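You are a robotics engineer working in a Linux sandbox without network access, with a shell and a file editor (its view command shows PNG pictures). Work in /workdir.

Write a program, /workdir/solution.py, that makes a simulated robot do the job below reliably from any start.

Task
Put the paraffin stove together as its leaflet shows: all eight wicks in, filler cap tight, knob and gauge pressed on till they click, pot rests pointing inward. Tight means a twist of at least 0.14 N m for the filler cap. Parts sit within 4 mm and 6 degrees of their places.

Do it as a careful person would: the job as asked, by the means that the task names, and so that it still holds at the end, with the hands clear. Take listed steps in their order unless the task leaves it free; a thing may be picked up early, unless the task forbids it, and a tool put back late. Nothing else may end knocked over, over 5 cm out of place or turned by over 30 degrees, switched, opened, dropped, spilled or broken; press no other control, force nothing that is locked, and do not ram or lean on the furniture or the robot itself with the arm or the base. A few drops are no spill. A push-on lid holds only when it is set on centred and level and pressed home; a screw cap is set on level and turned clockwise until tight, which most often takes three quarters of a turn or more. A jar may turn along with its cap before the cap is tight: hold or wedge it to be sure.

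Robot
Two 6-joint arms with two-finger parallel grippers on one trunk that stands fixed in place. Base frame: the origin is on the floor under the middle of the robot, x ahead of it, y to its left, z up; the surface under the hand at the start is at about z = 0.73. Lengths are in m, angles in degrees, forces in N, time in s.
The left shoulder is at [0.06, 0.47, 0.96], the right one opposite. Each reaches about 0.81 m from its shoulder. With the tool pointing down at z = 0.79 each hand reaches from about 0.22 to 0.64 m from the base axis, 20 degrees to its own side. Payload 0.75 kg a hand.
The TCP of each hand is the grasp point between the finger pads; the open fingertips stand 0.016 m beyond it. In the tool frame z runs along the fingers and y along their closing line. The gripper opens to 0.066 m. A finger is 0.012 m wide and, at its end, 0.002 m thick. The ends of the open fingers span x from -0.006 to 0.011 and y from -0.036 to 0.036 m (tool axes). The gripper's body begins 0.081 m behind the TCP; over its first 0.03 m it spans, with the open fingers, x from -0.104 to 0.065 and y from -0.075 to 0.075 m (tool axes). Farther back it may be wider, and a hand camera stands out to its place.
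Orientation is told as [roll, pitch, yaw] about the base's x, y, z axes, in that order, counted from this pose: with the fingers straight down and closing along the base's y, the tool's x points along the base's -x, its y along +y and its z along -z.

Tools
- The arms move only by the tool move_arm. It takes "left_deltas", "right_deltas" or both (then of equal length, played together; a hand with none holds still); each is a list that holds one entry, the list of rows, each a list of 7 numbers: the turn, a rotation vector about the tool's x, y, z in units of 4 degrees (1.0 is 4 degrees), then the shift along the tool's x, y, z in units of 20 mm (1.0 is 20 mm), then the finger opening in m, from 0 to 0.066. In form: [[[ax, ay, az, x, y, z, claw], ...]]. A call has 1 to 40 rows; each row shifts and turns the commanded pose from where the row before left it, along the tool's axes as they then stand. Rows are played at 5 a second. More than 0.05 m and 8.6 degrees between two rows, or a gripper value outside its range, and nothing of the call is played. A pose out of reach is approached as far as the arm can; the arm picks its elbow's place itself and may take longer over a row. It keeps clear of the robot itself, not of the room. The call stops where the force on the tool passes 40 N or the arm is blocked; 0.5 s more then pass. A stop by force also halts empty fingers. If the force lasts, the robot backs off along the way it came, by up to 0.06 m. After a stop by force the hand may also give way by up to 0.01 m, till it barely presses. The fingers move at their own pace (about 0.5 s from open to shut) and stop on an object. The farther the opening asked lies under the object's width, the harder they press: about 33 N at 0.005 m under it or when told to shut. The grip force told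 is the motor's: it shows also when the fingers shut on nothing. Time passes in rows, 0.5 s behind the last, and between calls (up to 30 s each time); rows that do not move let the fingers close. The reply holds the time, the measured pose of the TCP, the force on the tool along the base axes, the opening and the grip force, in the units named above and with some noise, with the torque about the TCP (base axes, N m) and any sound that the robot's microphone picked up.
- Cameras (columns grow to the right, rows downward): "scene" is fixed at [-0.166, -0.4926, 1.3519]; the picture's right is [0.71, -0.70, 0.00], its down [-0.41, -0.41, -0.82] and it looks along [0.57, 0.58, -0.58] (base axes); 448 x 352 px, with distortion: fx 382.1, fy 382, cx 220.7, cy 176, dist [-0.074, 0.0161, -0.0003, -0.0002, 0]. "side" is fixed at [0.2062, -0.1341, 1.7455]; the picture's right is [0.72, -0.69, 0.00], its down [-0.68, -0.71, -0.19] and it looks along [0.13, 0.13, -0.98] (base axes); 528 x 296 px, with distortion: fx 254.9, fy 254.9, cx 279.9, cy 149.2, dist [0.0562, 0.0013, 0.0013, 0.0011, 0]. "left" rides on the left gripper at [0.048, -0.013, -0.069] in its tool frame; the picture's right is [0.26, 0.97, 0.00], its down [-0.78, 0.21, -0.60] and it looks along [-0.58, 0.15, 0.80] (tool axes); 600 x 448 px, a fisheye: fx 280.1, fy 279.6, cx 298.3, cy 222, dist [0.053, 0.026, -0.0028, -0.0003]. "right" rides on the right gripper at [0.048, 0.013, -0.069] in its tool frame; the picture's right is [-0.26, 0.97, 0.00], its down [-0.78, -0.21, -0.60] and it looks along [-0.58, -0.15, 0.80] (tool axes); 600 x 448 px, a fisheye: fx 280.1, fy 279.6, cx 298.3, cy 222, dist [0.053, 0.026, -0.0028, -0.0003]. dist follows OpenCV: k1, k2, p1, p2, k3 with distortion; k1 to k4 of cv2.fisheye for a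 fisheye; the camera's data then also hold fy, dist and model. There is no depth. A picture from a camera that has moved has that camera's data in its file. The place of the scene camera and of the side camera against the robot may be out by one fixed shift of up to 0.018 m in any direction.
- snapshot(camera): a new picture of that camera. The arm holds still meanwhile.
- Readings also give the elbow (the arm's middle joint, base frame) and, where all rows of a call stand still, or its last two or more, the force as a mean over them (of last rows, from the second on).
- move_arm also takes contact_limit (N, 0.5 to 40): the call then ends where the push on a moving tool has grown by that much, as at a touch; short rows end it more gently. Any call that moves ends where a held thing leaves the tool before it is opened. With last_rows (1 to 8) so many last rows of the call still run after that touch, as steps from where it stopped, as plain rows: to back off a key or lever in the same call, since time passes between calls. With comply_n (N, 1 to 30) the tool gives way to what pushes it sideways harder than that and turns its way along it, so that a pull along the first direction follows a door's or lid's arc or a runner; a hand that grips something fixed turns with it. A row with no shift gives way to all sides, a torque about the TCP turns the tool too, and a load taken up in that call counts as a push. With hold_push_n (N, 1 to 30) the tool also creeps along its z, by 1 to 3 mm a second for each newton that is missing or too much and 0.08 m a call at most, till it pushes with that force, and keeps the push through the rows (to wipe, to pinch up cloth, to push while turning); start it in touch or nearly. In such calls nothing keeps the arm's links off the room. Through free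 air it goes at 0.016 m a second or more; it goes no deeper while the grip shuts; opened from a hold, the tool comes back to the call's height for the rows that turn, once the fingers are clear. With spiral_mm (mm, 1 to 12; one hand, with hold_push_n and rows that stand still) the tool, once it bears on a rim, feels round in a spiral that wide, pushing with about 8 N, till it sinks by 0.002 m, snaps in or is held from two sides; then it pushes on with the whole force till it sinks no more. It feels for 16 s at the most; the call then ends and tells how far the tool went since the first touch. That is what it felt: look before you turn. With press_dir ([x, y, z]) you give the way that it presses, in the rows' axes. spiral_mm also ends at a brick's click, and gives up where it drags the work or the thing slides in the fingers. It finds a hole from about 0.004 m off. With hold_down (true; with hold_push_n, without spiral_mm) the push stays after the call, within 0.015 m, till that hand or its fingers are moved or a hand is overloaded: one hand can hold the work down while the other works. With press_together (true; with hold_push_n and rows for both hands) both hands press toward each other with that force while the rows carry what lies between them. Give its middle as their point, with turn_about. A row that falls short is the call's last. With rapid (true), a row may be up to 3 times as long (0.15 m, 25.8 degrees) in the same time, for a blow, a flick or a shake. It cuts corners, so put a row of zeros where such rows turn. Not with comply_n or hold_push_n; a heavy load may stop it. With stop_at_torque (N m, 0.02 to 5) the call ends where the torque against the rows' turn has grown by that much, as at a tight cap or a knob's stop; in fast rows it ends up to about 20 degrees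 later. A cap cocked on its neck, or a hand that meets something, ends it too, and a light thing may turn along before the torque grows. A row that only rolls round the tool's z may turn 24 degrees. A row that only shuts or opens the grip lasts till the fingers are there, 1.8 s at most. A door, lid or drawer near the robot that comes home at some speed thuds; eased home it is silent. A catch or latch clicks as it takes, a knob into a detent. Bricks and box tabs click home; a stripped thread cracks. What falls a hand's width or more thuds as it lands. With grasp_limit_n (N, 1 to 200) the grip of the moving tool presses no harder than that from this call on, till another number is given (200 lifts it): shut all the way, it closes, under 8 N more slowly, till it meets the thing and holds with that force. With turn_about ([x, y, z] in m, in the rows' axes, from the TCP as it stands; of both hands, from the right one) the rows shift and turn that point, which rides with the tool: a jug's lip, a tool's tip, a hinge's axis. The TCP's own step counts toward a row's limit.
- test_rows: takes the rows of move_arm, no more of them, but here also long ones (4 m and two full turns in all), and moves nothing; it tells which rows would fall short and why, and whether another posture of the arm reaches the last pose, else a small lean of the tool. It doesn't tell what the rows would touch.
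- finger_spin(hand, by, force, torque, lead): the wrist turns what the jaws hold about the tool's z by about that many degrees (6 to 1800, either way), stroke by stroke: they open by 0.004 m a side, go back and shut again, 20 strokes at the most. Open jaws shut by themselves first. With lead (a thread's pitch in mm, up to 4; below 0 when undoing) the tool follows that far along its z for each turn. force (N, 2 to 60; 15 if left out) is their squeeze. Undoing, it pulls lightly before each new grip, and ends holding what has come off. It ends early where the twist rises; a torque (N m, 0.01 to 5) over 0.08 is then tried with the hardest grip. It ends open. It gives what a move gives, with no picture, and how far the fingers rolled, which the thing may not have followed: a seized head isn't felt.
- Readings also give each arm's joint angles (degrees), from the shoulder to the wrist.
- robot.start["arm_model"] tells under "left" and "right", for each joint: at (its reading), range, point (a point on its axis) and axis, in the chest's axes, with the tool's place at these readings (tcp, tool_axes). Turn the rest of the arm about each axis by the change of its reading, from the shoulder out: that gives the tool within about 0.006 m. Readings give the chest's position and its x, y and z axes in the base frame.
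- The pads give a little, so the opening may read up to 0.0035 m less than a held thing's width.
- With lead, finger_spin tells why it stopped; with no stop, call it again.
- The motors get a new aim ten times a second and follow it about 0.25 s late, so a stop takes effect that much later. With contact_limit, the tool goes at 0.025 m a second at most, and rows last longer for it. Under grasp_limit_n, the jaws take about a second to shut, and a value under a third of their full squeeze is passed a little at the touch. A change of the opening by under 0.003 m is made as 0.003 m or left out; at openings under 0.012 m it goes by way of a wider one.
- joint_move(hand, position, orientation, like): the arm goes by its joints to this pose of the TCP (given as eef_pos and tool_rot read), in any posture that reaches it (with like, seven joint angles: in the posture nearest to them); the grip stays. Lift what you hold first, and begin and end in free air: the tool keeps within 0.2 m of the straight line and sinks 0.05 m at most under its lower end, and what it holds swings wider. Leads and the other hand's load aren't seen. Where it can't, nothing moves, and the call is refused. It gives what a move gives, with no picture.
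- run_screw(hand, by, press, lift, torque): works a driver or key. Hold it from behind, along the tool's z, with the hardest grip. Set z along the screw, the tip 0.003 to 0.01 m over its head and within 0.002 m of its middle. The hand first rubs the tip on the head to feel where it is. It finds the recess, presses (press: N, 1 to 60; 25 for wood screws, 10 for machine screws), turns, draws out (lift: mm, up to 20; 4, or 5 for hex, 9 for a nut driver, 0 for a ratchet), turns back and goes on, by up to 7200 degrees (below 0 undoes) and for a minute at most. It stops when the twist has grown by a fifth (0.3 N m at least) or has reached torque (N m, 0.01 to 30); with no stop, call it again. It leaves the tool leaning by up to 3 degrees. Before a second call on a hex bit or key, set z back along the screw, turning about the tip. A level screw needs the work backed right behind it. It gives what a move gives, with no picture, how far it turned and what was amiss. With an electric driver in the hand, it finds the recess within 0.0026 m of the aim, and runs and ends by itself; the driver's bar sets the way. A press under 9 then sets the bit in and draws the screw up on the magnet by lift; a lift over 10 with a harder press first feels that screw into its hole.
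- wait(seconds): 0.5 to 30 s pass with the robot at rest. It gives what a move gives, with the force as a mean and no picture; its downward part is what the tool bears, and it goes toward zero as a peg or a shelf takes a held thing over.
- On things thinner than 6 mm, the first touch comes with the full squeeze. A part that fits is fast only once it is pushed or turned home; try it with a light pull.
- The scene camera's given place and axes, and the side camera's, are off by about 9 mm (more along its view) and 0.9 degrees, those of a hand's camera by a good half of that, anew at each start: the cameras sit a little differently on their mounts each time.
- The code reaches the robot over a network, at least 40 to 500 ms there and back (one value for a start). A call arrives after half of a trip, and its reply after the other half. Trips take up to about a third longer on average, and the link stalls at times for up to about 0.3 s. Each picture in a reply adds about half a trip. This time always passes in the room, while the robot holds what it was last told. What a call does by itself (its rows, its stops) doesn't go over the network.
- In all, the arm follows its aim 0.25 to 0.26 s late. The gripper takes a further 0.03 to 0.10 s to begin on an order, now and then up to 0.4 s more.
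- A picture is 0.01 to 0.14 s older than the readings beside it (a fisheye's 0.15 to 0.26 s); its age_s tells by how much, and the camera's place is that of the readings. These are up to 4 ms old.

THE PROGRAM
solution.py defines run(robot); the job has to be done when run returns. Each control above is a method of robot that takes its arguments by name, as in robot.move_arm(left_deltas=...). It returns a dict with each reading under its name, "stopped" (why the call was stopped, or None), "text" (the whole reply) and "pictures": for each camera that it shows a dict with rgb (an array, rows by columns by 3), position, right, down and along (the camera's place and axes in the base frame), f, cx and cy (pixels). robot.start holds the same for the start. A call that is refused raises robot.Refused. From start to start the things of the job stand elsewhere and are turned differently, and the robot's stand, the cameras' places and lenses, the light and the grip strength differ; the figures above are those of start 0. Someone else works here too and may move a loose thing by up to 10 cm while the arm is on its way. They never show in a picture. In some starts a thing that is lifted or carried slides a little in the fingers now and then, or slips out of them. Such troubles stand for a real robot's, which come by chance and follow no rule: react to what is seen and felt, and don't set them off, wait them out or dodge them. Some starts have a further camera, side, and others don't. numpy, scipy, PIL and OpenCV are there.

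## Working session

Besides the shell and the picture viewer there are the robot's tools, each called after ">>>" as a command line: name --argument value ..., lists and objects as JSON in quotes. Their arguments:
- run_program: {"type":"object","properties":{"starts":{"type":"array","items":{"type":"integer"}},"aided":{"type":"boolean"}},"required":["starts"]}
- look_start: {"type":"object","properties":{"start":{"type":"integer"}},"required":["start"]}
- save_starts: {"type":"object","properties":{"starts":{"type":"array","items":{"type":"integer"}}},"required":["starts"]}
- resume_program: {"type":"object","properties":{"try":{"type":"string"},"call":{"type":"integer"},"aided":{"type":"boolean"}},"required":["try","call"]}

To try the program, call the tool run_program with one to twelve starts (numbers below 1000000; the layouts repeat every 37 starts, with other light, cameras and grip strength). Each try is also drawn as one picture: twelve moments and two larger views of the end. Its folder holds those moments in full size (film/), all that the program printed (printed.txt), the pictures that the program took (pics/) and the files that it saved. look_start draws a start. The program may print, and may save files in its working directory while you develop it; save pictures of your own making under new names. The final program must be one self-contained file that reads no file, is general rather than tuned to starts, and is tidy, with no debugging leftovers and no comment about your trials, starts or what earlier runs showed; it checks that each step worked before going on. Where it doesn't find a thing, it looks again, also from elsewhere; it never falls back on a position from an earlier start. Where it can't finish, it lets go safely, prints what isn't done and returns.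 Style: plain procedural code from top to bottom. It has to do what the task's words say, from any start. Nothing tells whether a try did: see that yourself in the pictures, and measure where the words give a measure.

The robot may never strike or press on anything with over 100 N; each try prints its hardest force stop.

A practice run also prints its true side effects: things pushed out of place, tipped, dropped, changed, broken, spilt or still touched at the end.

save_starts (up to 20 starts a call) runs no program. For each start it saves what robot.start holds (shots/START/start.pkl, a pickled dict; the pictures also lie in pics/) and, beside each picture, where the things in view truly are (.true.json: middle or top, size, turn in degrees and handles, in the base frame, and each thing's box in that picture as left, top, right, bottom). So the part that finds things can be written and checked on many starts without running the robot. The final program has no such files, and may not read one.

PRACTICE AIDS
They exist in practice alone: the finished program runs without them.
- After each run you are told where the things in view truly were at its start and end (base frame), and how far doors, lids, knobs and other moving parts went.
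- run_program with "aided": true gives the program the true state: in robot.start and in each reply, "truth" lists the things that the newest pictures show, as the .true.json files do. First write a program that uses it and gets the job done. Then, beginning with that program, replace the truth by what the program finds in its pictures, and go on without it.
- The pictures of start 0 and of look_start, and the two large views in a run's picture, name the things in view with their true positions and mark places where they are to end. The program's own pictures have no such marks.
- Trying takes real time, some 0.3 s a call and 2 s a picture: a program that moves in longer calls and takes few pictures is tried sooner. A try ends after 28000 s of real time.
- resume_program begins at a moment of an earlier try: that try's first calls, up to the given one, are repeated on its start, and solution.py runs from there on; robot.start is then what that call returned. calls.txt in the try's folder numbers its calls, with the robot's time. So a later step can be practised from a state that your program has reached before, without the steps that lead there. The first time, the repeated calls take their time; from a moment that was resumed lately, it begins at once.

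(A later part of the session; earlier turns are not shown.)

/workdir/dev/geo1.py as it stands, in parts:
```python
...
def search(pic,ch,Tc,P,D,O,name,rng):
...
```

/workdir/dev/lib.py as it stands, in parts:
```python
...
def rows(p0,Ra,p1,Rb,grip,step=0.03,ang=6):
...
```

>>> run_program --starts '[9,13,25,26,29,33,100,101,102,103,104,105]' --aided true

```text
start 9: the program ran to its end; ended at 874 s after 427 calls; force stops 0; side effects: none; picture: runs/043_start9/film.png
truly, at the start (base frame, m): stove tank middle [0.585, -0.1, 0.78], turned -91.0 degrees; stove wick middle [0.402, -0.149, 0.767], turned 1.0 degrees; stove wick middle [0.438, -0.148, 0.767], turned 1.0 degrees; stove wick middle [0.403, -0.185, 0.767], turned 1.0 degrees; stove wick middle [0.439, -0.184, 0.767], turned 1.0 degrees; stove wick middle [0.403, -0.221, 0.767], turned 1.0 degrees; stove wick middle [0.439, -0.22, 0.767], turned 1.0 degrees; stove wick middle [0.404, -0.257, 0.767], turned 1.0 degrees; stove wick middle [0.44, -0.256, 0.767], turned 1.0 degrees; inner sleeve middle [0.37, 0.174, 0.767], turned -5.0 degrees; outer sleeve middle [0.481, 0.124, 0.764], turned 69.0 degrees; heat shield middle [0.633, 0.122, 0.774], turned 21.0 degrees; flame spreader middle [0.367, 0.021, 0.743], turned -103.0 degrees; pot rest middle [0.514, -0.279, 0.819], turned -98.0 degrees; pot rest middle [0.556, -0.284, 0.819], turned -98.0 degrees; pot rest middle [0.597, -0.29, 0.819], turned -98.0 degrees
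truly, at the end (base frame, m): stove tank middle [0.396, 0.005, 0.78], turned -100.0 degrees; stove wick middle [0.402, -0.149, 0.767], turned 1.0 degrees; stove wick middle [0.438, -0.148, 0.767], turned 1.0 degrees; stove wick middle [0.403, -0.185, 0.767], turned 1.0 degrees; stove wick middle [0.439, -0.184, 0.767], turned 1.0 degrees; stove wick middle [0.403, -0.221, 0.767], turned 1.0 degrees; stove wick middle [0.439, -0.22, 0.767], turned 1.0 degrees; stove wick middle [0.404, -0.257, 0.767], turned 1.0 degrees; stove wick middle [0.44, -0.256, 0.767], turned 1.0 degrees; inner sleeve middle [0.37, 0.174, 0.767], turned -5.0 degrees; outer sleeve middle [0.345, 0.293, 0.764], turned 69.0 degrees; heat shield middle [0.395, 0.005, 0.866], turned -19.0 degrees; flame spreader middle [0.324, -0.298, 0.743], turned -59.0 degrees; pot rest middle [0.406, 0.064, 0.859], turned 80.0 degrees; pot rest middle [0.455, -0.005, 0.859], turned -10.0 degrees; pot rest middle [0.336, 0.014, 0.86], turned 170.0 degrees
Not fitted: cap, gauge, knob, inner sleeve, outer sleeve, flame spreader, wick, wick, wick, wick, wick, wick, wick, wick.
calls 427 clock 873.5 cpu 63

start 13: the program ran to its end; ended at 1049 s after 478 calls; force stops 0; side effects: none; picture: runs/043_start13/film.png
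truly, at the start (base frame, m): stove tank middle [0.507, 0.043, 0.78], turned 180.0 degrees; stove wick middle [0.303, -0.141, 0.767], turned 18.0 degrees; stove wick middle [0.337, -0.13, 0.767], turned 18.0 degrees; stove wick middle [0.314, -0.175, 0.767], turned 18.0 degrees; stove wick middle [0.348, -0.164, 0.767], turned 18.0 degrees; stove wick middle [0.325, -0.209, 0.767], turned 18.0 degrees; stove wick middle [0.359, -0.198, 0.767], turned 18.0 degrees; stove wick middle [0.336, -0.244, 0.767], turned 18.0 degrees; stove wick middle [0.37, -0.233, 0.767], turned 18.0 degrees; inner sleeve middle [0.331, 0.282, 0.767], turned 14.0 degrees; outer sleeve middle [0.43, 0.255, 0.764], turned 0.0 degrees; heat shield middle [0.573, 0.247, 0.774], turned 117.0 degrees; flame spreader middle [0.329, 0.2, 0.743], turned -81.0 degrees; pot rest middle [0.487, -0.153, 0.819], turned -99.0 degrees; pot rest middle [0.528, -0.16, 0.819], turned -99.0 degrees; pot rest middle [0.57, -0.166, 0.819], turned -99.0 degrees
truly, at the end (base frame, m): stove tank middle [0.392, 0.069, 0.78], turned -175.0 degrees; stove wick middle [0.303, -0.141, 0.767], turned 18.0 degrees; stove wick middle [0.337, -0.13, 0.767], turned 18.0 degrees; stove wick middle [0.314, -0.175, 0.767], turned 18.0 degrees; stove wick middle [0.348, -0.164, 0.767], turned 18.0 degrees; stove wick middle [0.325, -0.209, 0.767], turned 18.0 degrees; stove wick middle [0.359, -0.198, 0.767], turned 18.0 degrees; stove wick middle [0.336, -0.244, 0.767], turned 18.0 degrees; stove wick middle [0.37, -0.233, 0.767], turned 18.0 degrees; inner sleeve middle [0.331, 0.282, 0.767], turned 14.0 degrees; outer sleeve middle [0.43, 0.255, 0.764], turned 0.0 degrees; heat shield middle [0.391, 0.069, 0.866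], turned 92.0 degrees; flame spreader middle [0.556, 0.413, 0.743], turned -66.0 degrees; pot rest middle [0.387, 0.129, 0.86], turned 95.0 degrees; pot rest middle [0.452, 0.075, 0.86], turned 5.0 degrees; pot rest middle [0.332, 0.063, 0.86], turned -176.0 degrees
Not fitted: cap, gauge, knob, inner sleeve, outer sleeve, flame spreader, wick, wick, wick, wick, wick, wick, wick, wick.
calls 478 clock 1048.7 cpu 75

start 25: the program ran to its end; ended at 773 s after 363 calls; force stops 0; side effects: none; picture: runs/043_start25/film.png
truly, at the start (base frame, m): stove tank middle [0.544, 0.005, 0.78], turned -93.0 degrees; stove wick middle [0.275, -0.137, 0.767], turned 17.0 degrees; stove wick middle [0.309, -0.126, 0.767], turned 17.0 degrees; stove wick middle [0.285, -0.171, 0.767], turned 17.0 degrees; stove wick middle [0.32, -0.161, 0.767], turned 17.0 degrees; stove wick middle [0.296, -0.206, 0.767], turned 17.0 degrees; stove wick middle [0.33, -0.195, 0.767], turned 17.0 degrees; stove wick middle [0.306, -0.24, 0.767], turned 17.0 degrees; stove wick middle [0.341, -0.23, 0.767], turned 17.0 degrees; inner sleeve middle [0.382, 0.076, 0.767], turned -12.0 degrees; outer sleeve middle [0.408, 0.274, 0.764], turned 141.0 degrees; heat shield middle [0.59, 0.285, 0.774], turned 130.0 degrees; flame spreader middle [0.261, 0.071, 0.743], turned -5.0 degrees; pot rest middle [0.536, -0.215, 0.819], turned -90.0 degrees; pot rest middle [0.578, -0.215, 0.819], turned -90.0 degrees; pot rest middle [0.62, -0.215, 0.819], turned -90.0 degrees
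truly, at the end (base frame, m): stove tank middle [0.361, 0.037, 0.78], turned -87.0 degrees; stove wick middle [0.275, -0.137, 0.767], turned 17.0 degrees; stove wick middle [0.309, -0.126, 0.767], turned 17.0 degrees; stove wick middle [0.285, -0.171, 0.767], turned 17.0 degrees; stove wick middle [0.32, -0.161, 0.767], turned 17.0 degrees; stove wick middle [0.296, -0.206, 0.767], turned 17.0 degrees; stove wick middle [0.33, -0.195, 0.767], turned 17.0 degrees; stove wick middle [0.306, -0.24, 0.767], turned 17.0 degrees; stove wick middle [0.341, -0.23, 0.767], turned 17.0 degrees; inner sleeve middle [0.3, 0.332, 0.767], turned 18.0 degrees; outer sleeve middle [0.408, 0.274, 0.764], turned 141.0 degrees; heat shield middle [0.552, 0.202, 0.784], turned 116.0 degrees; flame spreader middle [0.261, 0.232, 0.743], turned 10.0 degrees; pot rest middle [0.536, -0.215, 0.819], turned -90.0 degrees; pot rest middle [0.578, -0.215, 0.819], turned -90.0 degrees; pot rest middle [0.62, -0.215, 0.819], turned -90.0 degrees
Gave up: the heat shield is not where it was.
Not fitted: cap, gauge, knob, inner sleeve, outer sleeve, heat shield, flame spreader, wick, wick, wick, wick, wick, wick, wick, wick, pot rest, pot rest, pot rest, pot rest.
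calls 363 clock 772.4 cpu 65

start 26: the program ran to its end; ended at 1195 s after 579 calls; force stops 0; side effects: none; picture: runs/043_start26/film.png
truly, at the start (base frame, m): stove tank middle [0.556, 0.037, 0.78], turned -92.0 degrees; stove wick middle [0.377, -0.037, 0.767], turned -26.0 degrees; stove wick middle [0.409, -0.053, 0.767], turned -26.0 degrees; stove wick middle [0.361, -0.07, 0.767], turned -26.0 degrees; stove wick middle [0.394, -0.085, 0.767], turned -26.0 degrees; stove wick middle [0.346, -0.102, 0.767], turned -26.0 degrees; stove wick middle [0.378, -0.118, 0.767], turned -26.0 degrees; stove wick middle [0.33, -0.135, 0.767], turned -26.0 degrees; stove wick middle [0.362, -0.15, 0.767], turned -26.0 degrees; inner sleeve middle [0.338, 0.198, 0.767], turned 104.0 degrees; outer sleeve middle [0.445, 0.264, 0.764], turned 178.0 degrees; heat shield middle [0.616, 0.249, 0.774], turned 104.0 degrees; flame spreader middle [0.363, 0.07, 0.743], turned 1.0 degrees; pot rest middle [0.572, -0.143, 0.819], turned -103.0 degrees; pot rest middle [0.613, -0.153, 0.819], turned -103.0 degrees; pot rest middle [0.654, -0.162, 0.819], turned -103.0 degrees
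truly, at the end (base frame, m): stove tank middle [0.409, 0.116, 0.78], turned -86.0 degrees; stove wick middle [0.377, -0.037, 0.767], turned -26.0 degrees; stove wick middle [0.409, -0.053, 0.767], turned -26.0 degrees; stove wick middle [0.361, -0.07, 0.767], turned -26.0 degrees; stove wick middle [0.394, -0.085, 0.767], turned -26.0 degrees; stove wick middle [0.346, -0.102, 0.767], turned -26.0 degrees; stove wick middle [0.378, -0.118, 0.767], turned -26.0 degrees; stove wick middle [0.33, -0.135, 0.767], turned -26.0 degrees; stove wick middle [0.362, -0.15, 0.767], turned -26.0 degrees; inner sleeve middle [0.449, -0.251, 0.767], turned 163.0 degrees; outer sleeve middle [0.412, 0.286, 0.764], turned 177.0 degrees; heat shield middle [0.408, 0.117, 0.866], turned 17.0 degrees; flame spreader middle [0.343, 0.399, 0.743], turned 31.0 degrees; pot rest middle [0.405, 0.176, 0.859], turned 94.0 degrees; pot rest middle [0.469, 0.12, 0.859], turned 4.0 degrees; pot rest middle [0.349, 0.112, 0.859], turned -176.0 degrees
Not fitted: cap, gauge, knob, inner sleeve, outer sleeve, flame spreader, wick, wick, wick, wick, wick, wick, wick, wick.
calls 579 clock 1195.2 cpu 91

start 29: the program ran to its end; ended at 1108 s after 573 calls; force stops 0; side effects: none; picture: runs/043_start29/film.png
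truly, at the start (base frame, m): stove tank middle [0.543, 0.155, 0.78], turned -97.0 degrees; stove wick middle [0.357, -0.054, 0.767], turned -7.0 degrees; stove wick middle [0.393, -0.058, 0.767], turned -7.0 degrees; stove wick middle [0.353, -0.09, 0.767], turned -7.0 degrees; stove wick middle [0.389, -0.094, 0.767], turned -7.0 degrees; stove wick middle [0.349, -0.126, 0.767], turned -7.0 degrees; stove wick middle [0.385, -0.13, 0.767], turned -7.0 degrees; stove wick middle [0.345, -0.161, 0.767], turned -7.0 degrees; stove wick middle [0.381, -0.165, 0.767], turned -7.0 degrees; inner sleeve middle [0.295, 0.368, 0.767], turned -10.0 degrees; outer sleeve middle [0.439, 0.345, 0.764], turned -18.0 degrees; heat shield middle [0.606, 0.355, 0.774], turned 3.0 degrees; flame spreader middle [0.335, 0.268, 0.743], turned -178.0 degrees; pot rest middle [0.495, -0.103, 0.819], turned -83.0 degrees; pot rest middle [0.536, -0.098, 0.819], turned -83.0 degrees; pot rest middle [0.578, -0.093, 0.819], turned -83.0 degrees
truly, at the end (base frame, m): stove tank middle [0.343, 0.104, 0.78], turned -77.0 degrees; stove wick middle [0.357, -0.054, 0.767], turned -7.0 degrees; stove wick middle [0.393, -0.058, 0.767], turned -7.0 degrees; stove wick middle [0.353, -0.09, 0.767], turned -7.0 degrees; stove wick middle [0.389, -0.094, 0.767], turned -7.0 degrees; stove wick middle [0.349, -0.126, 0.767], turned -7.0 degrees; stove wick middle [0.385, -0.13, 0.767], turned -7.0 degrees; stove wick middle [0.345, -0.161, 0.767], turned -7.0 degrees; stove wick middle [0.381, -0.165, 0.767], turned -7.0 degrees; inner sleeve middle [0.295, 0.368, 0.767], turned -10.0 degrees; outer sleeve middle [0.439, 0.345, 0.764], turned -18.0 degrees; heat shield middle [0.343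, 0.104, 0.866], turned -29.0 degrees; flame spreader middle [0.279, 0.472, 0.743], turned -168.0 degrees; pot rest middle [0.33, 0.163, 0.86], turned 102.0 degrees; pot rest middle [0.402, 0.117, 0.86], turned 13.0 degrees; pot rest middle [0.357, 0.045, 0.859], turned -77.0 degrees
Not fitted: cap, gauge, knob, inner sleeve, outer sleeve, flame spreader, wick, wick, wick, wick, wick, wick, wick, wick.
calls 573 clock 1107.8 cpu 68

start 33: the program ran to its end; ended at 1399 s after 660 calls; force stops 0; side effects: none; picture: runs/043_start33/film.png
truly, at the start (base frame, m): stove tank middle [0.618, 0.186, 0.78], turned 96.0 degrees; stove wick middle [0.408, 0.006, 0.767], turned -8.0 degrees; stove wick middle [0.443, 0.001, 0.767], turned -8.0 degrees; stove wick middle [0.403, -0.029, 0.767], turned -8.0 degrees; stove wick middle [0.438, -0.035, 0.767], turned -8.0 degrees; stove wick middle [0.398, -0.065, 0.767], turned -8.0 degrees; stove wick middle [0.433, -0.07, 0.767], turned -8.0 degrees; stove wick middle [0.392, -0.101, 0.767], turned -8.0 degrees; stove wick middle [0.428, -0.106, 0.767], turned -8.0 degrees; inner sleeve middle [0.32, 0.412, 0.767], turned 152.0 degrees; outer sleeve middle [0.439, 0.398, 0.764], turned 39.0 degrees; heat shield middle [0.637, 0.386, 0.774], turned -5.0 degrees; flame spreader middle [0.435, 0.199, 0.743], turned -47.0 degrees; pot rest middle [0.506, -0.064, 0.819], turned -91.0 degrees; pot rest middle [0.548, -0.064, 0.819], turned -91.0 degrees; pot rest middle [0.59, -0.064, 0.819], turned -91.0 degrees
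truly, at the end (base frame, m): stove tank middle [0.381, 0.155, 0.78], turned 100.0 degrees; stove wick middle [0.408, 0.006, 0.767], turned -8.0 degrees; stove wick middle [0.443, 0.001, 0.767], turned -8.0 degrees; stove wick middle [0.403, -0.029, 0.767], turned -8.0 degrees; stove wick middle [0.438, -0.035, 0.767], turned -8.0 degrees; stove wick middle [0.398, -0.065, 0.767], turned -8.0 degrees; stove wick middle [0.433, -0.07, 0.767], turned -8.0 degrees; stove wick middle [0.392, -0.101, 0.767], turned -8.0 degrees; stove wick middle [0.428, -0.106, 0.767], turned -8.0 degrees; inner sleeve middle [0.32, 0.412, 0.767], turned 152.0 degrees; outer sleeve middle [0.432, 0.369, 0.764], turned 38.0 degrees; heat shield middle [0.381, 0.156, 0.866], turned -86.0 degrees; flame spreader middle [0.536, 0.48, 0.743], turned -16.0 degrees; pot rest middle [0.371, 0.214, 0.859], turned 100.0 degrees; pot rest middle [0.44, 0.165, 0.859], turned 10.0 degrees; pot rest middle [0.322, 0.145, 0.859], turned -170.0 degrees
Not fitted: cap, gauge, knob, inner sleeve, outer sleeve, flame spreader, wick, wick, wick, wick, wick, wick, wick, wick.
calls 660 clock 1398.7 cpu 95

start 100: the program ran to its end; ended at 875 s after 400 calls; force stops 0; side effects: none; picture: runs/043_start100/film.png
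truly, at the start (base frame, m): stove tank middle [0.556, 0.037, 0.78], turned -92.0 degrees; stove wick middle [0.377, -0.037, 0.767], turned -26.0 degrees; stove wick middle [0.409, -0.053, 0.767], turned -26.0 degrees; stove wick middle [0.361, -0.07, 0.767], turned -26.0 degrees; stove wick middle [0.394, -0.085, 0.767], turned -26.0 degrees; stove wick middle [0.346, -0.102, 0.767], turned -26.0 degrees; stove wick middle [0.378, -0.118, 0.767], turned -26.0 degrees; stove wick middle [0.33, -0.135, 0.767], turned -26.0 degrees; stove wick middle [0.362, -0.15, 0.767], turned -26.0 degrees; inner sleeve middle [0.338, 0.198, 0.767], turned 104.0 degrees; outer sleeve middle [0.445, 0.264, 0.764], turned 178.0 degrees; heat shield middle [0.616, 0.249, 0.774], turned 104.0 degrees; flame spreader middle [0.363, 0.07, 0.743], turned 1.0 degrees; pot rest middle [0.572, -0.143, 0.819], turned -103.0 degrees; pot rest middle [0.613, -0.153, 0.819], turned -103.0 degrees; pot rest middle [0.654, -0.162, 0.819], turned -103.0 degrees
truly, at the end (base frame, m): stove tank middle [0.407, 0.11, 0.78], turned -89.0 degrees; stove wick middle [0.377, -0.037, 0.767], turned -26.0 degrees; stove wick middle [0.409, -0.053, 0.767], turned -26.0 degrees; stove wick middle [0.361, -0.07, 0.767], turned -26.0 degrees; stove wick middle [0.394, -0.085, 0.767], turned -26.0 degrees; stove wick middle [0.346, -0.102, 0.767], turned -26.0 degrees; stove wick middle [0.378, -0.118, 0.767], turned -26.0 degrees; stove wick middle [0.33, -0.135, 0.767], turned -26.0 degrees; stove wick middle [0.362, -0.15, 0.767], turned -26.0 degrees; inner sleeve middle [0.434, 0.426, 0.767], turned 149.0 degrees; outer sleeve middle [0.404, 0.317, 0.764], turned 177.0 degrees; heat shield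 middle [0.406, 0.11, 0.866], turned 30.0 degrees; flame spreader middle [0.45, -0.251, 0.743], turned 14.0 degrees; pot rest middle [0.572, -0.143, 0.819], turned -103.0 degrees; pot rest middle [0.613, -0.153, 0.819], turned -103.0 degrees; pot rest middle [0.654, -0.162, 0.819], turned -103.0 degrees
Gave up: the pot rest is not where it was.
Not fitted: cap, gauge, knob, inner sleeve, outer sleeve, flame spreader, wick, wick, wick, wick, wick, wick, wick, wick, pot rest, pot rest, pot rest, pot rest.
calls 400 clock 874.6 cpu 184

start 101: the program ran to its end; ended at 896 s after 420 calls; force stops 0; side effects: none; picture: runs/043_start101/film.png
truly, at the start (base frame, m): stove tank middle [0.583, 0.04, 0.78], turned 73.0 degrees; stove wick middle [0.364, -0.114, 0.767], turned 3.0 degrees; stove wick middle [0.4, -0.112, 0.767], turned 3.0 degrees; stove wick middle [0.366, -0.15, 0.767], turned 3.0 degrees; stove wick middle [0.402, -0.148, 0.767], turned 3.0 degrees; stove wick middle [0.368, -0.186, 0.767], turned 3.0 degrees; stove wick middle [0.404, -0.184, 0.767], turned 3.0 degrees; stove wick middle [0.37, -0.222, 0.767], turned 3.0 degrees; stove wick middle [0.406, -0.22, 0.767], turned 3.0 degrees; inner sleeve middle [0.406, 0.05, 0.767], turned 178.0 degrees; outer sleeve middle [0.431, 0.237, 0.764], turned -5.0 degrees; heat shield middle [0.62, 0.25, 0.774], turned 0.0 degrees; flame spreader middle [0.314, 0.094, 0.743], turned -83.0 degrees; pot rest middle [0.506, -0.171, 0.819], turned -112.0 degrees; pot rest middle [0.545, -0.187, 0.819], turned -112.0 degrees; pot rest middle [0.583, -0.203, 0.819], turned -112.0 degrees
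truly, at the end (base frame, m): stove tank middle [0.382, 0.053, 0.78], turned 90.0 degrees; stove wick middle [0.364, -0.114, 0.767], turned 3.0 degrees; stove wick middle [0.4, -0.112, 0.767], turned 3.0 degrees; stove wick middle [0.366, -0.15, 0.767], turned 3.0 degrees; stove wick middle [0.402, -0.148, 0.767], turned 3.0 degrees; stove wick middle [0.368, -0.186, 0.767], turned 3.0 degrees; stove wick middle [0.404, -0.184, 0.767], turned 3.0 degrees; stove wick middle [0.37, -0.222, 0.767], turned 3.0 degrees; inner sleeve middle [0.504, 0.33, 0.767], turned -151.0 degrees; outer sleeve middle [0.381, 0.216, 0.764], turned -20.0 degrees; heat shield middle [0.381, 0.053, 0.866], turned -115.0 degrees; flame spreader middle [0.314, 0.281, 0.743], turned -53.0 degrees; pot rest middle [0.493, -0.056, 0.735], turned -34.0 degrees; pot rest middle [0.544, -0.188, 0.819], turned -112.0 degrees; pot rest middle [0.583, -0.204, 0.819], turned -112.0 degrees; pot rest middle [0.622, -0.219, 0.819], turned -112.0 degrees
Gave up: no hand can take the pot rest to its place.
Not fitted: cap, gauge, knob, inner sleeve, outer sleeve, flame spreader, wick, wick, wick, wick, wick, wick, wick, wick, pot rest, pot rest, pot rest, pot rest.
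calls 420 clock 895.5 cpu 222

start 102: the program ran to its end; ended at 1124 s after 513 calls; force stops 1, the hardest at 55 N; side effects: none; picture: runs/043_start102/film.png
truly, at the start (base frame, m): stove tank middle [0.466, -0.071, 0.78], turned -90.0 degrees; stove wick middle [0.309, -0.25, 0.767], turned 9.0 degrees; stove wick middle [0.344, -0.244, 0.767], turned 9.0 degrees; stove wick middle [0.314, -0.286, 0.767], turned 9.0 degrees; stove wick middle [0.35, -0.28, 0.767], turned 9.0 degrees; stove wick middle [0.32, -0.321, 0.767], turned 9.0 degrees; stove wick middle [0.356, -0.316, 0.767], turned 9.0 degrees; stove wick middle [0.326, -0.357, 0.767], turned 9.0 degrees; stove wick middle [0.361, -0.351, 0.767], turned 9.0 degrees; inner sleeve middle [0.297, 0.178, 0.767], turned 163.0 degrees; outer sleeve middle [0.436, 0.125, 0.764], turned -98.0 degrees; heat shield middle [0.596, 0.172, 0.774], turned 49.0 degrees; flame spreader middle [0.299, 0.091, 0.743], turned 1.0 degrees; pot rest middle [0.486, -0.298, 0.819], turned -82.0 degrees; pot rest middle [0.527, -0.293, 0.819], turned -82.0 degrees; pot rest middle [0.569, -0.287, 0.819], turned -82.0 degrees
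truly, at the end (base frame, m): stove tank middle [0.351, -0.036, 0.78], turned -100.0 degrees; stove wick middle [0.309, -0.25, 0.767], turned 9.0 degrees; stove wick middle [0.344, -0.244, 0.767], turned 9.0 degrees; stove wick middle [0.314, -0.286, 0.767], turned 9.0 degrees; stove wick middle [0.35, -0.28, 0.767], turned 9.0 degrees; stove wick middle [0.32, -0.321, 0.767], turned 9.0 degrees; stove wick middle [0.356, -0.316, 0.767], turned 9.0 degrees; stove wick middle [0.326, -0.357, 0.767], turned 9.0 degrees; stove wick middle [0.361, -0.351, 0.767], turned 9.0 degrees; inner sleeve middle [0.297, 0.178, 0.767], turned 163.0 degrees; outer sleeve middle [0.438, 0.191, 0.764], turned -97.0 degrees; heat shield middle [0.35, -0.035, 0.866], turned -7.0 degrees; flame spreader middle [0.346, 0.279, 0.743], turned -59.0 degrees; pot rest middle [0.543, -0.15, 0.736], turned 1.0 degrees; pot rest middle [0.527, -0.293, 0.819], turned -82.0 degrees; pot rest middle [0.569, -0.287, 0.819], turned -82.0 degrees
Gave up: the right arm does not reach along its way.
Not fitted: cap, gauge, knob, inner sleeve, outer sleeve, flame spreader, wick, wick, wick, wick, wick, wick, wick, wick, pot rest, pot rest, pot rest, pot rest.
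calls 513 clock 1124.2 cpu 226

start 103: the program ran to its end; ended at 1578 s after 750 calls; force stops 0; side effects: none; picture: runs/043_start103/film.png
truly, at the start (base frame, m): stove tank middle [0.543, 0.155, 0.78], turned -97.0 degrees; stove wick middle [0.357, -0.054, 0.767], turned -7.0 degrees; stove wick middle [0.393, -0.058, 0.767], turned -7.0 degrees; stove wick middle [0.353, -0.09, 0.767], turned -7.0 degrees; stove wick middle [0.389, -0.094, 0.767], turned -7.0 degrees; stove wick middle [0.349, -0.126, 0.767], turned -7.0 degrees; stove wick middle [0.385, -0.13, 0.767], turned -7.0 degrees; stove wick middle [0.345, -0.161, 0.767], turned -7.0 degrees; stove wick middle [0.381, -0.165, 0.767], turned -7.0 degrees; inner sleeve middle [0.295, 0.368, 0.767], turned -10.0 degrees; outer sleeve middle [0.439, 0.345, 0.764], turned -18.0 degrees; heat shield middle [0.606, 0.355, 0.774], turned 3.0 degrees; flame spreader middle [0.335, 0.268, 0.743], turned -178.0 degrees; pot rest middle [0.495, -0.103, 0.819], turned -83.0 degrees; pot rest middle [0.536, -0.098, 0.819], turned -83.0 degrees; pot rest middle [0.578, -0.093, 0.819], turned -83.0 degrees
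truly, at the end (base frame, m): stove tank middle [0.343, 0.108, 0.78], turned -75.0 degrees; stove wick middle [0.357, -0.054, 0.767], turned -7.0 degrees; stove wick middle [0.393, -0.058, 0.767], turned -7.0 degrees; stove wick middle [0.353, -0.09, 0.767], turned -7.0 degrees; stove wick middle [0.389, -0.094, 0.767], turned -7.0 degrees; stove wick middle [0.349, -0.126, 0.767], turned -7.0 degrees; stove wick middle [0.385, -0.13, 0.767], turned -7.0 degrees; stove wick middle [0.345, -0.161, 0.767], turned -7.0 degrees; stove wick middle [0.381, -0.165, 0.767], turned -7.0 degrees; inner sleeve middle [0.295, 0.368, 0.767], turned -10.0 degrees; outer sleeve middle [0.439, 0.345, 0.764], turned -18.0 degrees; heat shield middle [0.344, 0.108, 0.866], turned -27.0 degrees; flame spreader middle [0.335, 0.268, 0.743], turned -178.0 degrees; pot rest middle [0.328, 0.166, 0.859], turned 105.0 degrees; pot rest middle [0.401, 0.123, 0.859], turned 15.0 degrees; pot rest middle [0.36, 0.05, 0.86], turned -75.0 degrees
Not fitted: cap, gauge, knob, inner sleeve, outer sleeve, flame spreader, wick, wick, wick, wick, wick, wick, wick, wick.
calls 750 clock 1577.4 cpu 153

start 104: the program ran to its end; ended at 935 s after 396 calls; force stops 0; side effects: none; picture: runs/043_start104/film.png
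truly, at the start (base frame, m): stove tank middle [0.578, 0.058, 0.78], turned -78.0 degrees; stove wick middle [0.366, -0.082, 0.767], turned 2.0 degrees; stove wick middle [0.402, -0.081, 0.767], turned 2.0 degrees; stove wick middle [0.367, -0.118, 0.767], turned 2.0 degrees; stove wick middle [0.403, -0.117, 0.767], turned 2.0 degrees; stove wick middle [0.368, -0.154, 0.767], turned 2.0 degrees; stove wick middle [0.404, -0.153, 0.767], turned 2.0 degrees; stove wick middle [0.369, -0.19, 0.767], turned 2.0 degrees; stove wick middle [0.405, -0.189, 0.767], turned 2.0 degrees; inner sleeve middle [0.377, 0.332, 0.767], turned 0.0 degrees; outer sleeve middle [0.47, 0.279, 0.764], turned -83.0 degrees; heat shield middle [0.649, 0.301, 0.774], turned -34.0 degrees; flame spreader middle [0.367, 0.212, 0.743], turned -87.0 degrees; pot rest middle [0.533, -0.138, 0.819], turned -94.0 degrees; pot rest middle [0.575, -0.141, 0.819], turned -94.0 degrees; pot rest middle [0.617, -0.144, 0.819], turned -94.0 degrees
truly, at the end (base frame, m): stove tank middle [0.382, 0.071, 0.78], turned -76.0 degrees; stove wick middle [0.366, -0.082, 0.767], turned 2.0 degrees; stove wick middle [0.402, -0.081, 0.767], turned 2.0 degrees; stove wick middle [0.367, -0.118, 0.767], turned 2.0 degrees; stove wick middle [0.403, -0.117, 0.767], turned 2.0 degrees; stove wick middle [0.368, -0.154, 0.767], turned 2.0 degrees; stove wick middle [0.404, -0.153, 0.767], turned 2.0 degrees; stove wick middle [0.369, -0.19, 0.767], turned 2.0 degrees; stove wick middle [0.405, -0.189, 0.767], turned 2.0 degrees; inner sleeve middle [0.377, 0.332, 0.767], turned 0.0 degrees; outer sleeve middle [0.47, 0.279, 0.764], turned -83.0 degrees; heat shield middle [0.382, 0.072, 0.866], turned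 -4.0 degrees; flame spreader middle [0.457, 0.404, 0.743], turned -57.0 degrees; pot rest middle [0.507, -0.045, 0.736], turned -88.0 degrees; pot rest middle [0.575, -0.142, 0.819], turned -93.0 degrees; pot rest middle [0.617, -0.145, 0.819], turned -93.0 degrees
Gave up: the right hand does not get at the pot rest's place.
Not fitted: cap, gauge, knob, inner sleeve, outer sleeve, flame spreader, wick, wick, wick, wick, wick, wick, wick, wick, pot rest, pot rest, pot rest, pot rest.
calls 396 clock 935.1 cpu 191

start 105: the program ran to its end; ended at 1006 s after 391 calls; force stops 0; side effects: none; picture: runs/043_start105/film.png
truly, at the start (base frame, m): stove tank middle [0.536, 0.097, 0.78], turned -91.0 degrees; stove wick middle [0.416, -0.095, 0.767], turned -7.0 degrees; stove wick middle [0.452, -0.099, 0.767], turned -7.0 degrees; stove wick middle [0.411, -0.131, 0.767], turned -7.0 degrees; stove wick middle [0.447, -0.135, 0.767], turned -7.0 degrees; stove wick middle [0.407, -0.166, 0.767], turned -7.0 degrees; stove wick middle [0.443, -0.171, 0.767], turned -7.0 degrees; stove wick middle [0.402, -0.202, 0.767], turned -7.0 degrees; stove wick middle [0.438, -0.207, 0.767], turned -7.0 degrees; inner sleeve middle [0.322, 0.316, 0.767], turned 49.0 degrees; outer sleeve middle [0.428, 0.294, 0.764], turned -3.0 degrees; heat shield middle [0.589, 0.295, 0.774], turned -70.0 degrees; flame spreader middle [0.322, 0.191, 0.743], turned 98.0 degrees; pot rest middle [0.514, -0.114, 0.819], turned -88.0 degrees; pot rest middle [0.556, -0.112, 0.819], turned -88.0 degrees; pot rest middle [0.598, -0.111, 0.819], turned -88.0 degrees
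truly, at the end (base frame, m): stove tank middle [0.364, 0.048, 0.78], turned -77.0 degrees; stove wick middle [0.416, -0.095, 0.767], turned -7.0 degrees; stove wick middle [0.452, -0.099, 0.767], turned -7.0 degrees; stove wick middle [0.447, -0.135, 0.767], turned -7.0 degrees; stove wick middle [0.443, -0.171, 0.767], turned -7.0 degrees; inner sleeve middle [0.322, 0.316, 0.767], turned 49.0 degrees; outer sleeve middle [0.428, 0.294, 0.764], turned -3.0 degrees; heat shield middle [0.364, 0.047, 0.866], turned -118.0 degrees; flame spreader middle [0.371, 0.41, 0.743], turned 127.0 degrees; pot rest middle [0.582, -0.017, 0.735], turned -78.0 degrees; pot rest middle [0.554, -0.114, 0.819], turned -87.0 degrees; pot rest middle [0.596, -0.112, 0.819], turned -87.0 degrees; pot rest middle [0.638, -0.11, 0.819], turned -87.0 degrees; filler cap middle [0.29, 0.228, 0.74], turned -43.0 degrees; wick knob middle [0.328, -0.128, 0.741], turned 177.0 degrees; fuel gauge middle [0.479, 0.39, 0.741], turned -41.0 degrees
Gave up: no hand can take the pot rest to its place.
Not fitted: cap, gauge, knob, inner sleeve, outer sleeve, flame spreader, wick, wick, wick, wick, wick, wick, wick, wick, pot rest, pot rest, pot rest, pot rest.
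calls 391 clock 1006.2 cpu 221
```

```bash
cd /workdir; for s in 9 13 25 26 29 33 100 101 102 103 104 105; do echo "== $s"; grep -E "TROUBLE|again|DROP|Trace|Error|!!" runs/043_start$s/log.txt | grep -v "again: \(cap\|gauge\|knob\|inner\|outer\|flame\)" | cut -c1-170 | head -22; done
```

```text
== 9
== 13
  90 TROUBLE the tank is not where it was
 124 again: tank 0.55 [ -3.   51.4 -42.2]
 124 again: heat shield [0.5 0.5]
== 25
 157    !!  STOP stopped in row 5 (left hand): the held thing left the tool; the commanded pose is now the measured one
 158 TROUBLE the left arm was stopped: stopped in row 5 (left hand): the held thing left the tool; the commanded pose is now the measured one
 192 again: heat shield [-31.5 -83.5]
 195 TROUBLE the heat shield is not where it was
 245 again: heat shield [0.5 0.5]
 248 TROUBLE the heat shield is not where it was
 298 again: heat shield [-1.5 -1.5]
 301 TROUBLE the heat shield is not where it was
 351 again: heat shield [0.5 2.5]
 354 TROUBLE the heat shield is not where it was
== 26
  74 TROUBLE the outer sleeve is not where it was
 108 again: heat shield [-1.5 -1.5]
== 29
== 33
== 100
 193 TROUBLE the pot rest is not where it was
 231 TROUBLE the pot rest is not where it was
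 285 TROUBLE the pot rest is not where it was
 339 TROUBLE the pot rest is not where it was
 387 again: pot rest [ 0.181 -0.057  0.784] [ 0.018 -0.999  0.04 ] False
 393 TROUBLE the pot rest is not where it was
== 101
 155    !!  STOP stopped in row 5 (left hand): the held thing left the tool; the commanded pose is now the measured one
 156 TROUBLE the left arm was stopped: stopped in row 5 (left hand): the held thing left the tool; the commanded pose is now the measured one
 190 again: heat shield [-47.5  -5.5]
 225 DROP [-0.044  0.065]
 236 TROUBLE the pot rest is not in the hand
 269 again: pot rest [ 0.476 -0.128  0.733] [ 0.56   0.828 -0.008] False
 269 TROUBLE no hand can take the pot rest to its place
 317 again: pot rest [ 0.476 -0.127  0.733] [ 0.561  0.827 -0.021] False
 317 TROUBLE no hand can take the pot rest to its place
 365 again: pot rest [ 0.475 -0.128  0.735] [ 0.56   0.829 -0.004] False
 365 TROUBLE no hand can take the pot rest to its place
 413 again: pot rest [ 0.476 -0.128  0.733] [ 0.558  0.829 -0.011] False
 413 TROUBLE no hand can take the pot rest to its place
== 102
  74 TROUBLE the flame spreader is not where it was
 108 again: heat shield [0.5 0.5]
 229 DROP [0.013 0.018]
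 241 TROUBLE the pot rest is not in the hand
 274 again: pot rest [ 0.483 -0.175  0.779] [ 0.096 -0.977 -0.192] False
 274 TROUBLE no hand can take the pot rest to its place
 322 again: pot rest [ 0.482 -0.175  0.779] [ 0.099 -0.977 -0.19 ] False
 322 TROUBLE no hand can take the pot rest to its place
 372 again: pot rest [ 0.483 -0.175  0.778] [ 0.1  -0.98 -0.17] False
 400    !!  STOP stopped in row 1 (right hand): the force on the tool passed its limit at 55 N (the readings are from after the stop); the commanded pose is now the measu
 414 TROUBLE the right hand does not get at the pot rest's place
 464 again: pot rest [ 0.477 -0.152  0.781] [ 0.947  0.007 -0.321] False
 504 TROUBLE the right arm does not reach along its way
== 103
 173 DROP [-0.022  0.024]
 184 TROUBLE the pot rest is not in the hand
 217 again: pot rest [ 0.435 -0.132  0.733] [ 0.092  0.996 -0.012] False
 391 DROP [-0.035  0.03 ]
 402 TROUBLE the pot rest is not in the hand
 435 again: pot rest [ 0.526 -0.085  0.753] [-0.174  0.973 -0.152] False
== 104
 167    !!  STOP stopped in row 7 (right hand): the held thing left the tool; the commanded pose is now the measured one
 168 TROUBLE the right arm was stopped: stopped in row 7 (right hand): the held thing left the tool; the commanded pose is now the measured one
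 202 again: pot rest [ 0.532 -0.162  0.744] [-0.006  0.047  0.999] True
 215 DROP [-0.027  0.045]
 226 TROUBLE the pot rest is not in the hand
 275 again: pot rest [ 0.513 -0.128  0.697] [-0.019  0.996  0.085] False
 275 TROUBLE no hand can take the pot rest to its place
 325 again: pot rest [ 0.51  -0.116  0.739] [-0.04   0.97   0.238] False
 331 TROUBLE the right hand does not get at the pot rest's place
 381 again: pot rest [ 0.51  -0.12   0.733] [-0.037  0.948  0.315] False
 387 TROUBLE the right hand does not get at the pot rest's place
== 105
 190 DROP [-0.018  0.051]
 201 TROUBLE the pot rest is not in the hand
 236 again: pot rest [ 0.518 -0.051  0.734] [ 0.978  0.209 -0.01 ] False
 236 TROUBLE no hand can take the pot rest to its place
 284 again: pot rest [ 0.518 -0.051  0.734] [ 0.978  0.207 -0.016] False
 284 TROUBLE no hand can take the pot rest to its place
 334 again: pot rest [ 0.518 -0.051  0.734] [ 0.978  0.209 -0.001] False
 334 TROUBLE no hand can take the pot rest to its place
 382 again: pot rest [ 0.518 -0.051  0.734] [ 0.978  0.208 -0.011] False
 382 TROUBLE no hand can take the pot rest to its place
```

```bash
cd /workdir; grep -l "held thing left" runs/*/log.txt | while read f; do echo "== $f"; grep -n -B7 -m2 "!!.*held thing left" $f | grep -E "hop|lifted|width|!!|route" | cut -c1-190; done
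```

```text
== runs/013_start0/log.txt
47- 108    width 0.0169
48: 109    !!  STOP stopped in row 30 (right hand): the held thing left the tool; the commanded pose is now the measured one
== runs/013_start1/log.txt
47- 109    width 0.0169
48: 110    !!  STOP stopped in row 36 (right hand): the held thing left the tool; the commanded pose is now the measured one
== runs/013_start2/log.txt
33-  90    width 0.0168
34:  91    !!  STOP stopped in row 23 (left hand): the held thing left the tool; the commanded pose is now the measured one
== runs/035_start14/log.txt
311- 453 hop heat shield left cost 4.0 [ 0.    -0.059  0.076] lean 0 from [0.585 0.321] to [0.349 0.127] goal [0.349 0.127]
315- 458    width 0.0020
316- 459    lifted, width 0.0020
317: 460    !!  STOP stopped in row 6 (left hand): the held thing left the tool; the commanded pose is now the measured one
== runs/041_start13/log.txt
446- 577 hop inner sleeve left cost 4.2 [0.    0.    0.058] lean 0 from [0.332 0.28 ] to [0.393 0.039] goal [0.393 0.039]
450- 583    width 0.0496
451: 584    !!  STOP stopped in row 8 (left hand): the held thing left the tool; the commanded pose is now the measured one
507- 661 hop heat shield left cost 4.0 [ 0.    -0.059  0.076] lean 0 from [0.575 0.245] to [0.393 0.039] goal [0.393 0.039]
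511- 666    width 0.0022
512: 667    !!  STOP stopped in row 7 (left hand): the held thing left the tool; the commanded pose is now the measured one
== runs/041_start35/log.txt
758-1036    width 0.0091
759-1037    lifted, width 0.0091
760-1037    route 3 legs 114 tried cost 0.44
761:1038    !! heard: thud STOP stopped in row 6 (left hand): the held thing left the tool; the commanded pose is now the measured one
== runs/042_start25/log.txt
102- 169 hop pot rest right cost 8.6 [0.002 0.    0.134] lean 10 from [ 0.531 -0.246] to [0.273 0.025] goal [0.353 0.113]
107- 181    width 0.0093
108: 182    !!  STOP stopped in row 6 (right hand): the held thing left the tool; the commanded pose is now the measured one
== runs/043_start101/log.txt
83- 148    route 2 legs 11 tried cost 0.44
87- 153    width 0.0011
88- 154    lifted, width 0.0014
89- 154    route 1 legs 1 tried cost 0.34
90: 155    !!  STOP stopped in row 5 (left hand): the held thing left the tool; the commanded pose is now the measured one
== runs/043_start104/log.txt
87- 154 hop pot rest right cost 10.0 [0.002 0.    0.134] lean 20 from [ 0.531 -0.165] to [ 0.404 -0.008] goal [0.464 0.094]
92- 166    width 0.0094
93: 167    !!  STOP stopped in row 7 (right hand): the held thing left the tool; the commanded pose is now the measured one
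== runs/043_start25/log.txt
84- 150 hop heat shield left cost 4.0 [ 0.    -0.059  0.076] lean 0 from [0.587 0.283] to [0.356 0.034] goal [0.356 0.034]
85- 150    route 2 legs 9 tried cost 0.43
89- 155    width 0.0018
90- 156    lifted, width 0.0018
91: 157    !!  STOP stopped in row 5 (left hand): the held thing left the tool; the commanded pose is now the measured one
```

View /workdir/runs/043_start25/film.png

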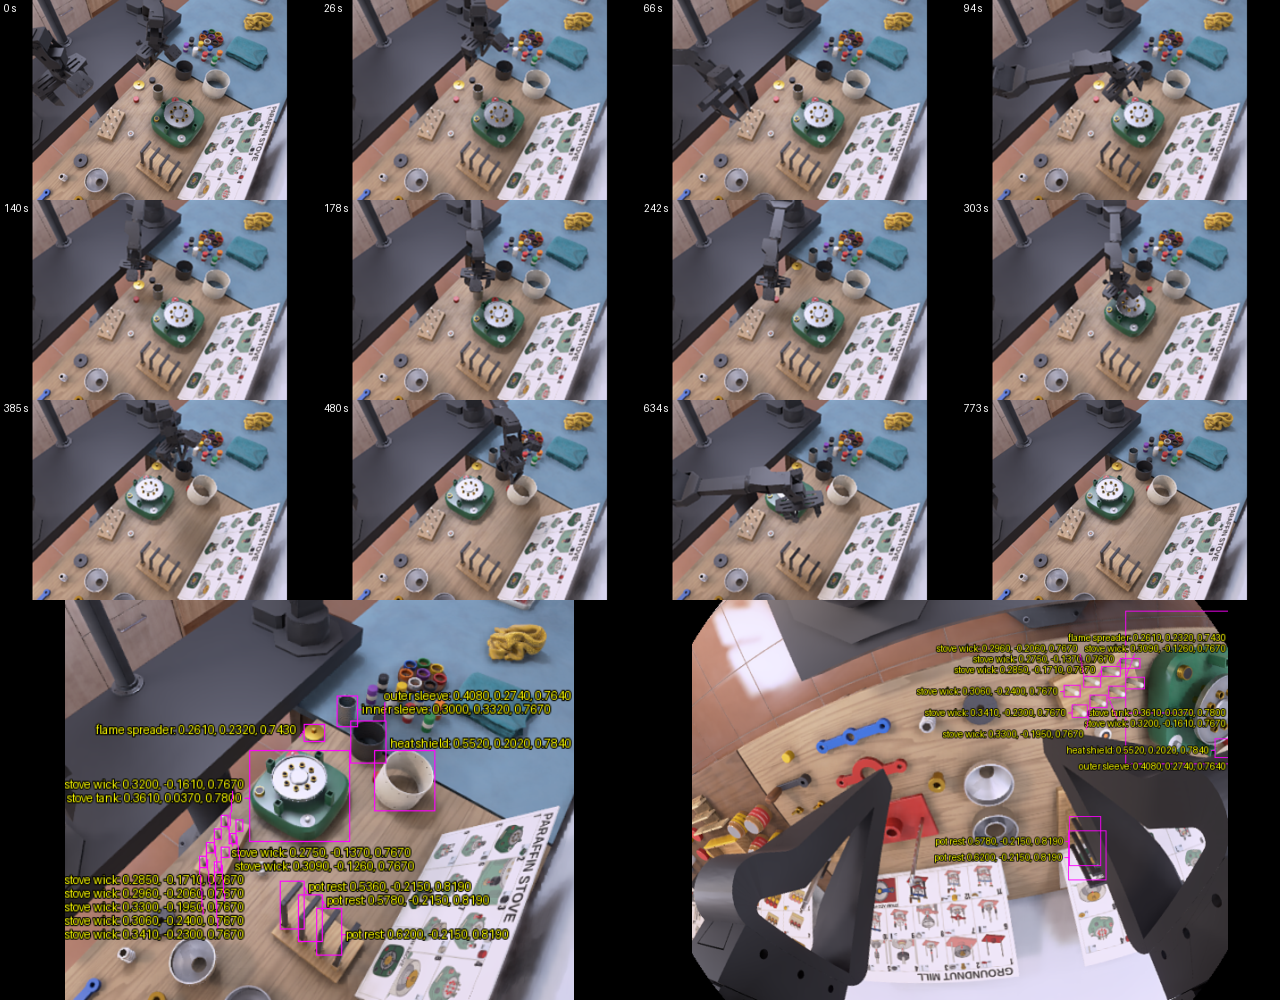

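```bash
cd /workdir; cat > dev/slides.py <<'EOF'
import glob,re,sys,collections,numpy as np
tot=collections.Counter(); rows=[]
for f in sorted(glob.glob('/workdir/runs/*/log.txt')):
    run=f.split('/')[-2]
    if int(run[:3])<int(sys.argv[1]): continue
    hop=None
    for l in open(f):
        m=re.match(r'\s*(\d+) hop (.*?) (left|right) cost',l)
        if m: hop=m.group(2); tot[hop]+=1; first=True; hl=l; continue
        if 'held thing left' in l and '!!' in l: rows.append((run,l[:5],hop,'OUT'))
        m=re.match(r'\s*(\d+)\s+load (.*?) (\d\.\d+)/(\d+) \[(.*?)\]',l)
        if m and first:
            first=False; v=np.array(m.group(5).split(),float)
            if abs(v[5])>3.5 or np.abs(v[:3]).max()>6 or float(m.group(3))<0.4: rows.append((run,m.group(1),hop,m.group(3),v.round(0),re.search(r'lean \d+',hl).group(0)))
for r in rows: print(*r)
print(tot)
EOF
python3 dev/slides.py 35
```

```text
035_start14 324 wick 0.85 [ 1. -4. -0.  2.  0. -4.] lean 10
035_start14  460  heat shield OUT
035_start15 453 wick 0.84 [-1. -9.  0.  6. -0. -6.] lean 30
035_start16 335 wick 0.92 [-1. -7.  0.  4. -0. -6.] lean 20
035_start16 353 wick 0.87 [-1. -8.  0.  5. -0. -6.] lean 20
035_start16 388 wick 0.76 [-1. -6.  0.  2. -0. -4.] lean 10
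035_start16 443 inner sleeve 0.64 [ 0. -1.  0.  1.  0. -5.] lean 0
035_start17 222 wick 0.88 [-2. -8.  0.  4. -1. -8.] lean 20
035_start18 80 inner sleeve 0.75 [ 0. -0. -0. -0.  0. -4.] lean 0
035_start18 308 wick 0.59 [ -2.   5.  -0.  -8.  -2. -11.] lean 30
035_start19 390 wick 0.92 [ 1. -4.  0.  1.  0. -4.] lean 0
035_start19 583 pot rest 0.57 [ -1.   8.   1. -20.  -3.   7.] lean 0
035_start19 603 pot rest 0.80 [ -0.   6.   1. -18.  -0. -10.] lean 10
035_start20 341 wick 0.86 [-1. -6.  0.  4. -0. -5.] lean 20
035_start20 378 wick 0.94 [-2. -6.  0.  3. -1. -5.] lean 10
035_start21 664 pot rest 0.51 [ 2.  2.  6. -2.  4.  5.] lean 0
035_start22 270 knob 0.38 [ 1.  0. -0.  1.  1. -0.] lean 10
041_start13  584  inner sleeve OUT
041_start13  667  heat shield OUT
041_start13 1717 pot rest 0.71 [ -8.   0.   1.  -0. -17.  -3.] lean 52
041_start13 1776  pot rest OUT
041_start25 906 pot rest 0.53 [ -7.  -2.   1.   4. -14.  -8.] lean 52
041_start26 979 flame spreader 0.36 [ 0. -4. -0.  2. -0. -0.] lean 40
041_start27 858 pot rest 0.57 [ -9.   0.   2.  -0. -18.  -9.] lean 52
041_start29 395 wick 0.49 [ -2.  13.   0. -12.  -2.  -0.] lean 30
041_start31 632 inner sleeve 0.70 [-0. -1.  0. -0. -0. -6.] lean 0
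041_start35 793 pot rest 0.37 [-1. -1.  0.  2. -1. -2.] lean 50
041_start35 1038  pot rest OUT
042_start13 268 pot rest 0.75 [-1.  0.  3.  0.  0. -7.] lean 52
042_start13 485 pot rest 0.73 [ 0.  0. -2. -1.  0. -5.] lean 10
042_start2 176 pot rest 0.64 [ 3.  0.  7. -0. -2. -5.] lean 52
042_start25  182  pot rest OUT
042_start25 376 pot rest 0.83 [-0.  0.  6.  0. -0.  0.] lean 60
042_start27 304 pot rest 0.71 [ -0.  -0.   1.   0.   0. -11.] lean 52
042_start29 182 pot rest 0.72 [-0. -0. -0.  1. -1. -5.] lean 30
042_start5 81 inner sleeve 0.62 [-0. -1.  0. -0. -0. -4.] lean 0
042_start5 327 pot rest 0.64 [ -0.  -0.   3.   0.   1. -12.] lean 52
043_start101  155  heat shield OUT
043_start101 236 pot rest 0.20 [ 0. -0.  0.  2.  0. -2.] lean 30
043_start102 241 pot rest 0.22 [ -0.  -3.  -0.   8.  -0. -20.] lean 20
043_start102 391 pot rest 0.71 [16.  0.  0.  0. 20.  2.] lean 120
043_start102 484 pot rest 0.60 [11.  0.  0.  0. 21.  1.] lean 120
043_start103 184 pot rest 0.29 [-0.  1. -0. -1. -0.  2.] lean 30
043_start103 402 pot rest 0.33 [  0.  25.   0. -57.  -0.   3.] lean 50
043_start104  167  pot rest OUT
043_start104 226 pot rest 0.20 [ 0. -1. -0.  4.  0. -1.] lean 30
043_start105 161 heat shield 0.93 [-2.  0. -3.  3. -4. -8.] lean 0
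043_start105 201 pot rest 0.24 [16. -0.  0.  0. 34. -1.] lean 52
043_start13 311 pot rest 0.72 [-3.  0.  0. -0. -6. -7.] lean 52
043_start25  157  heat shield OUT
043_start33 262 pot rest 0.65 [-0.  2.  0. -4.  0.  5.] lean 0
043_start33 539 pot rest 0.66 [ 0. -0.  0.  0.  1. -7.] lean 52
Counter({'pot rest': 216, 'wick': 183, 'knob': 64, 'cap': 61, 'flame spreader': 60, 'gauge': 59, 'heat shield': 59, 'inner sleeve': 38, 'outer sleeve': 38})
```

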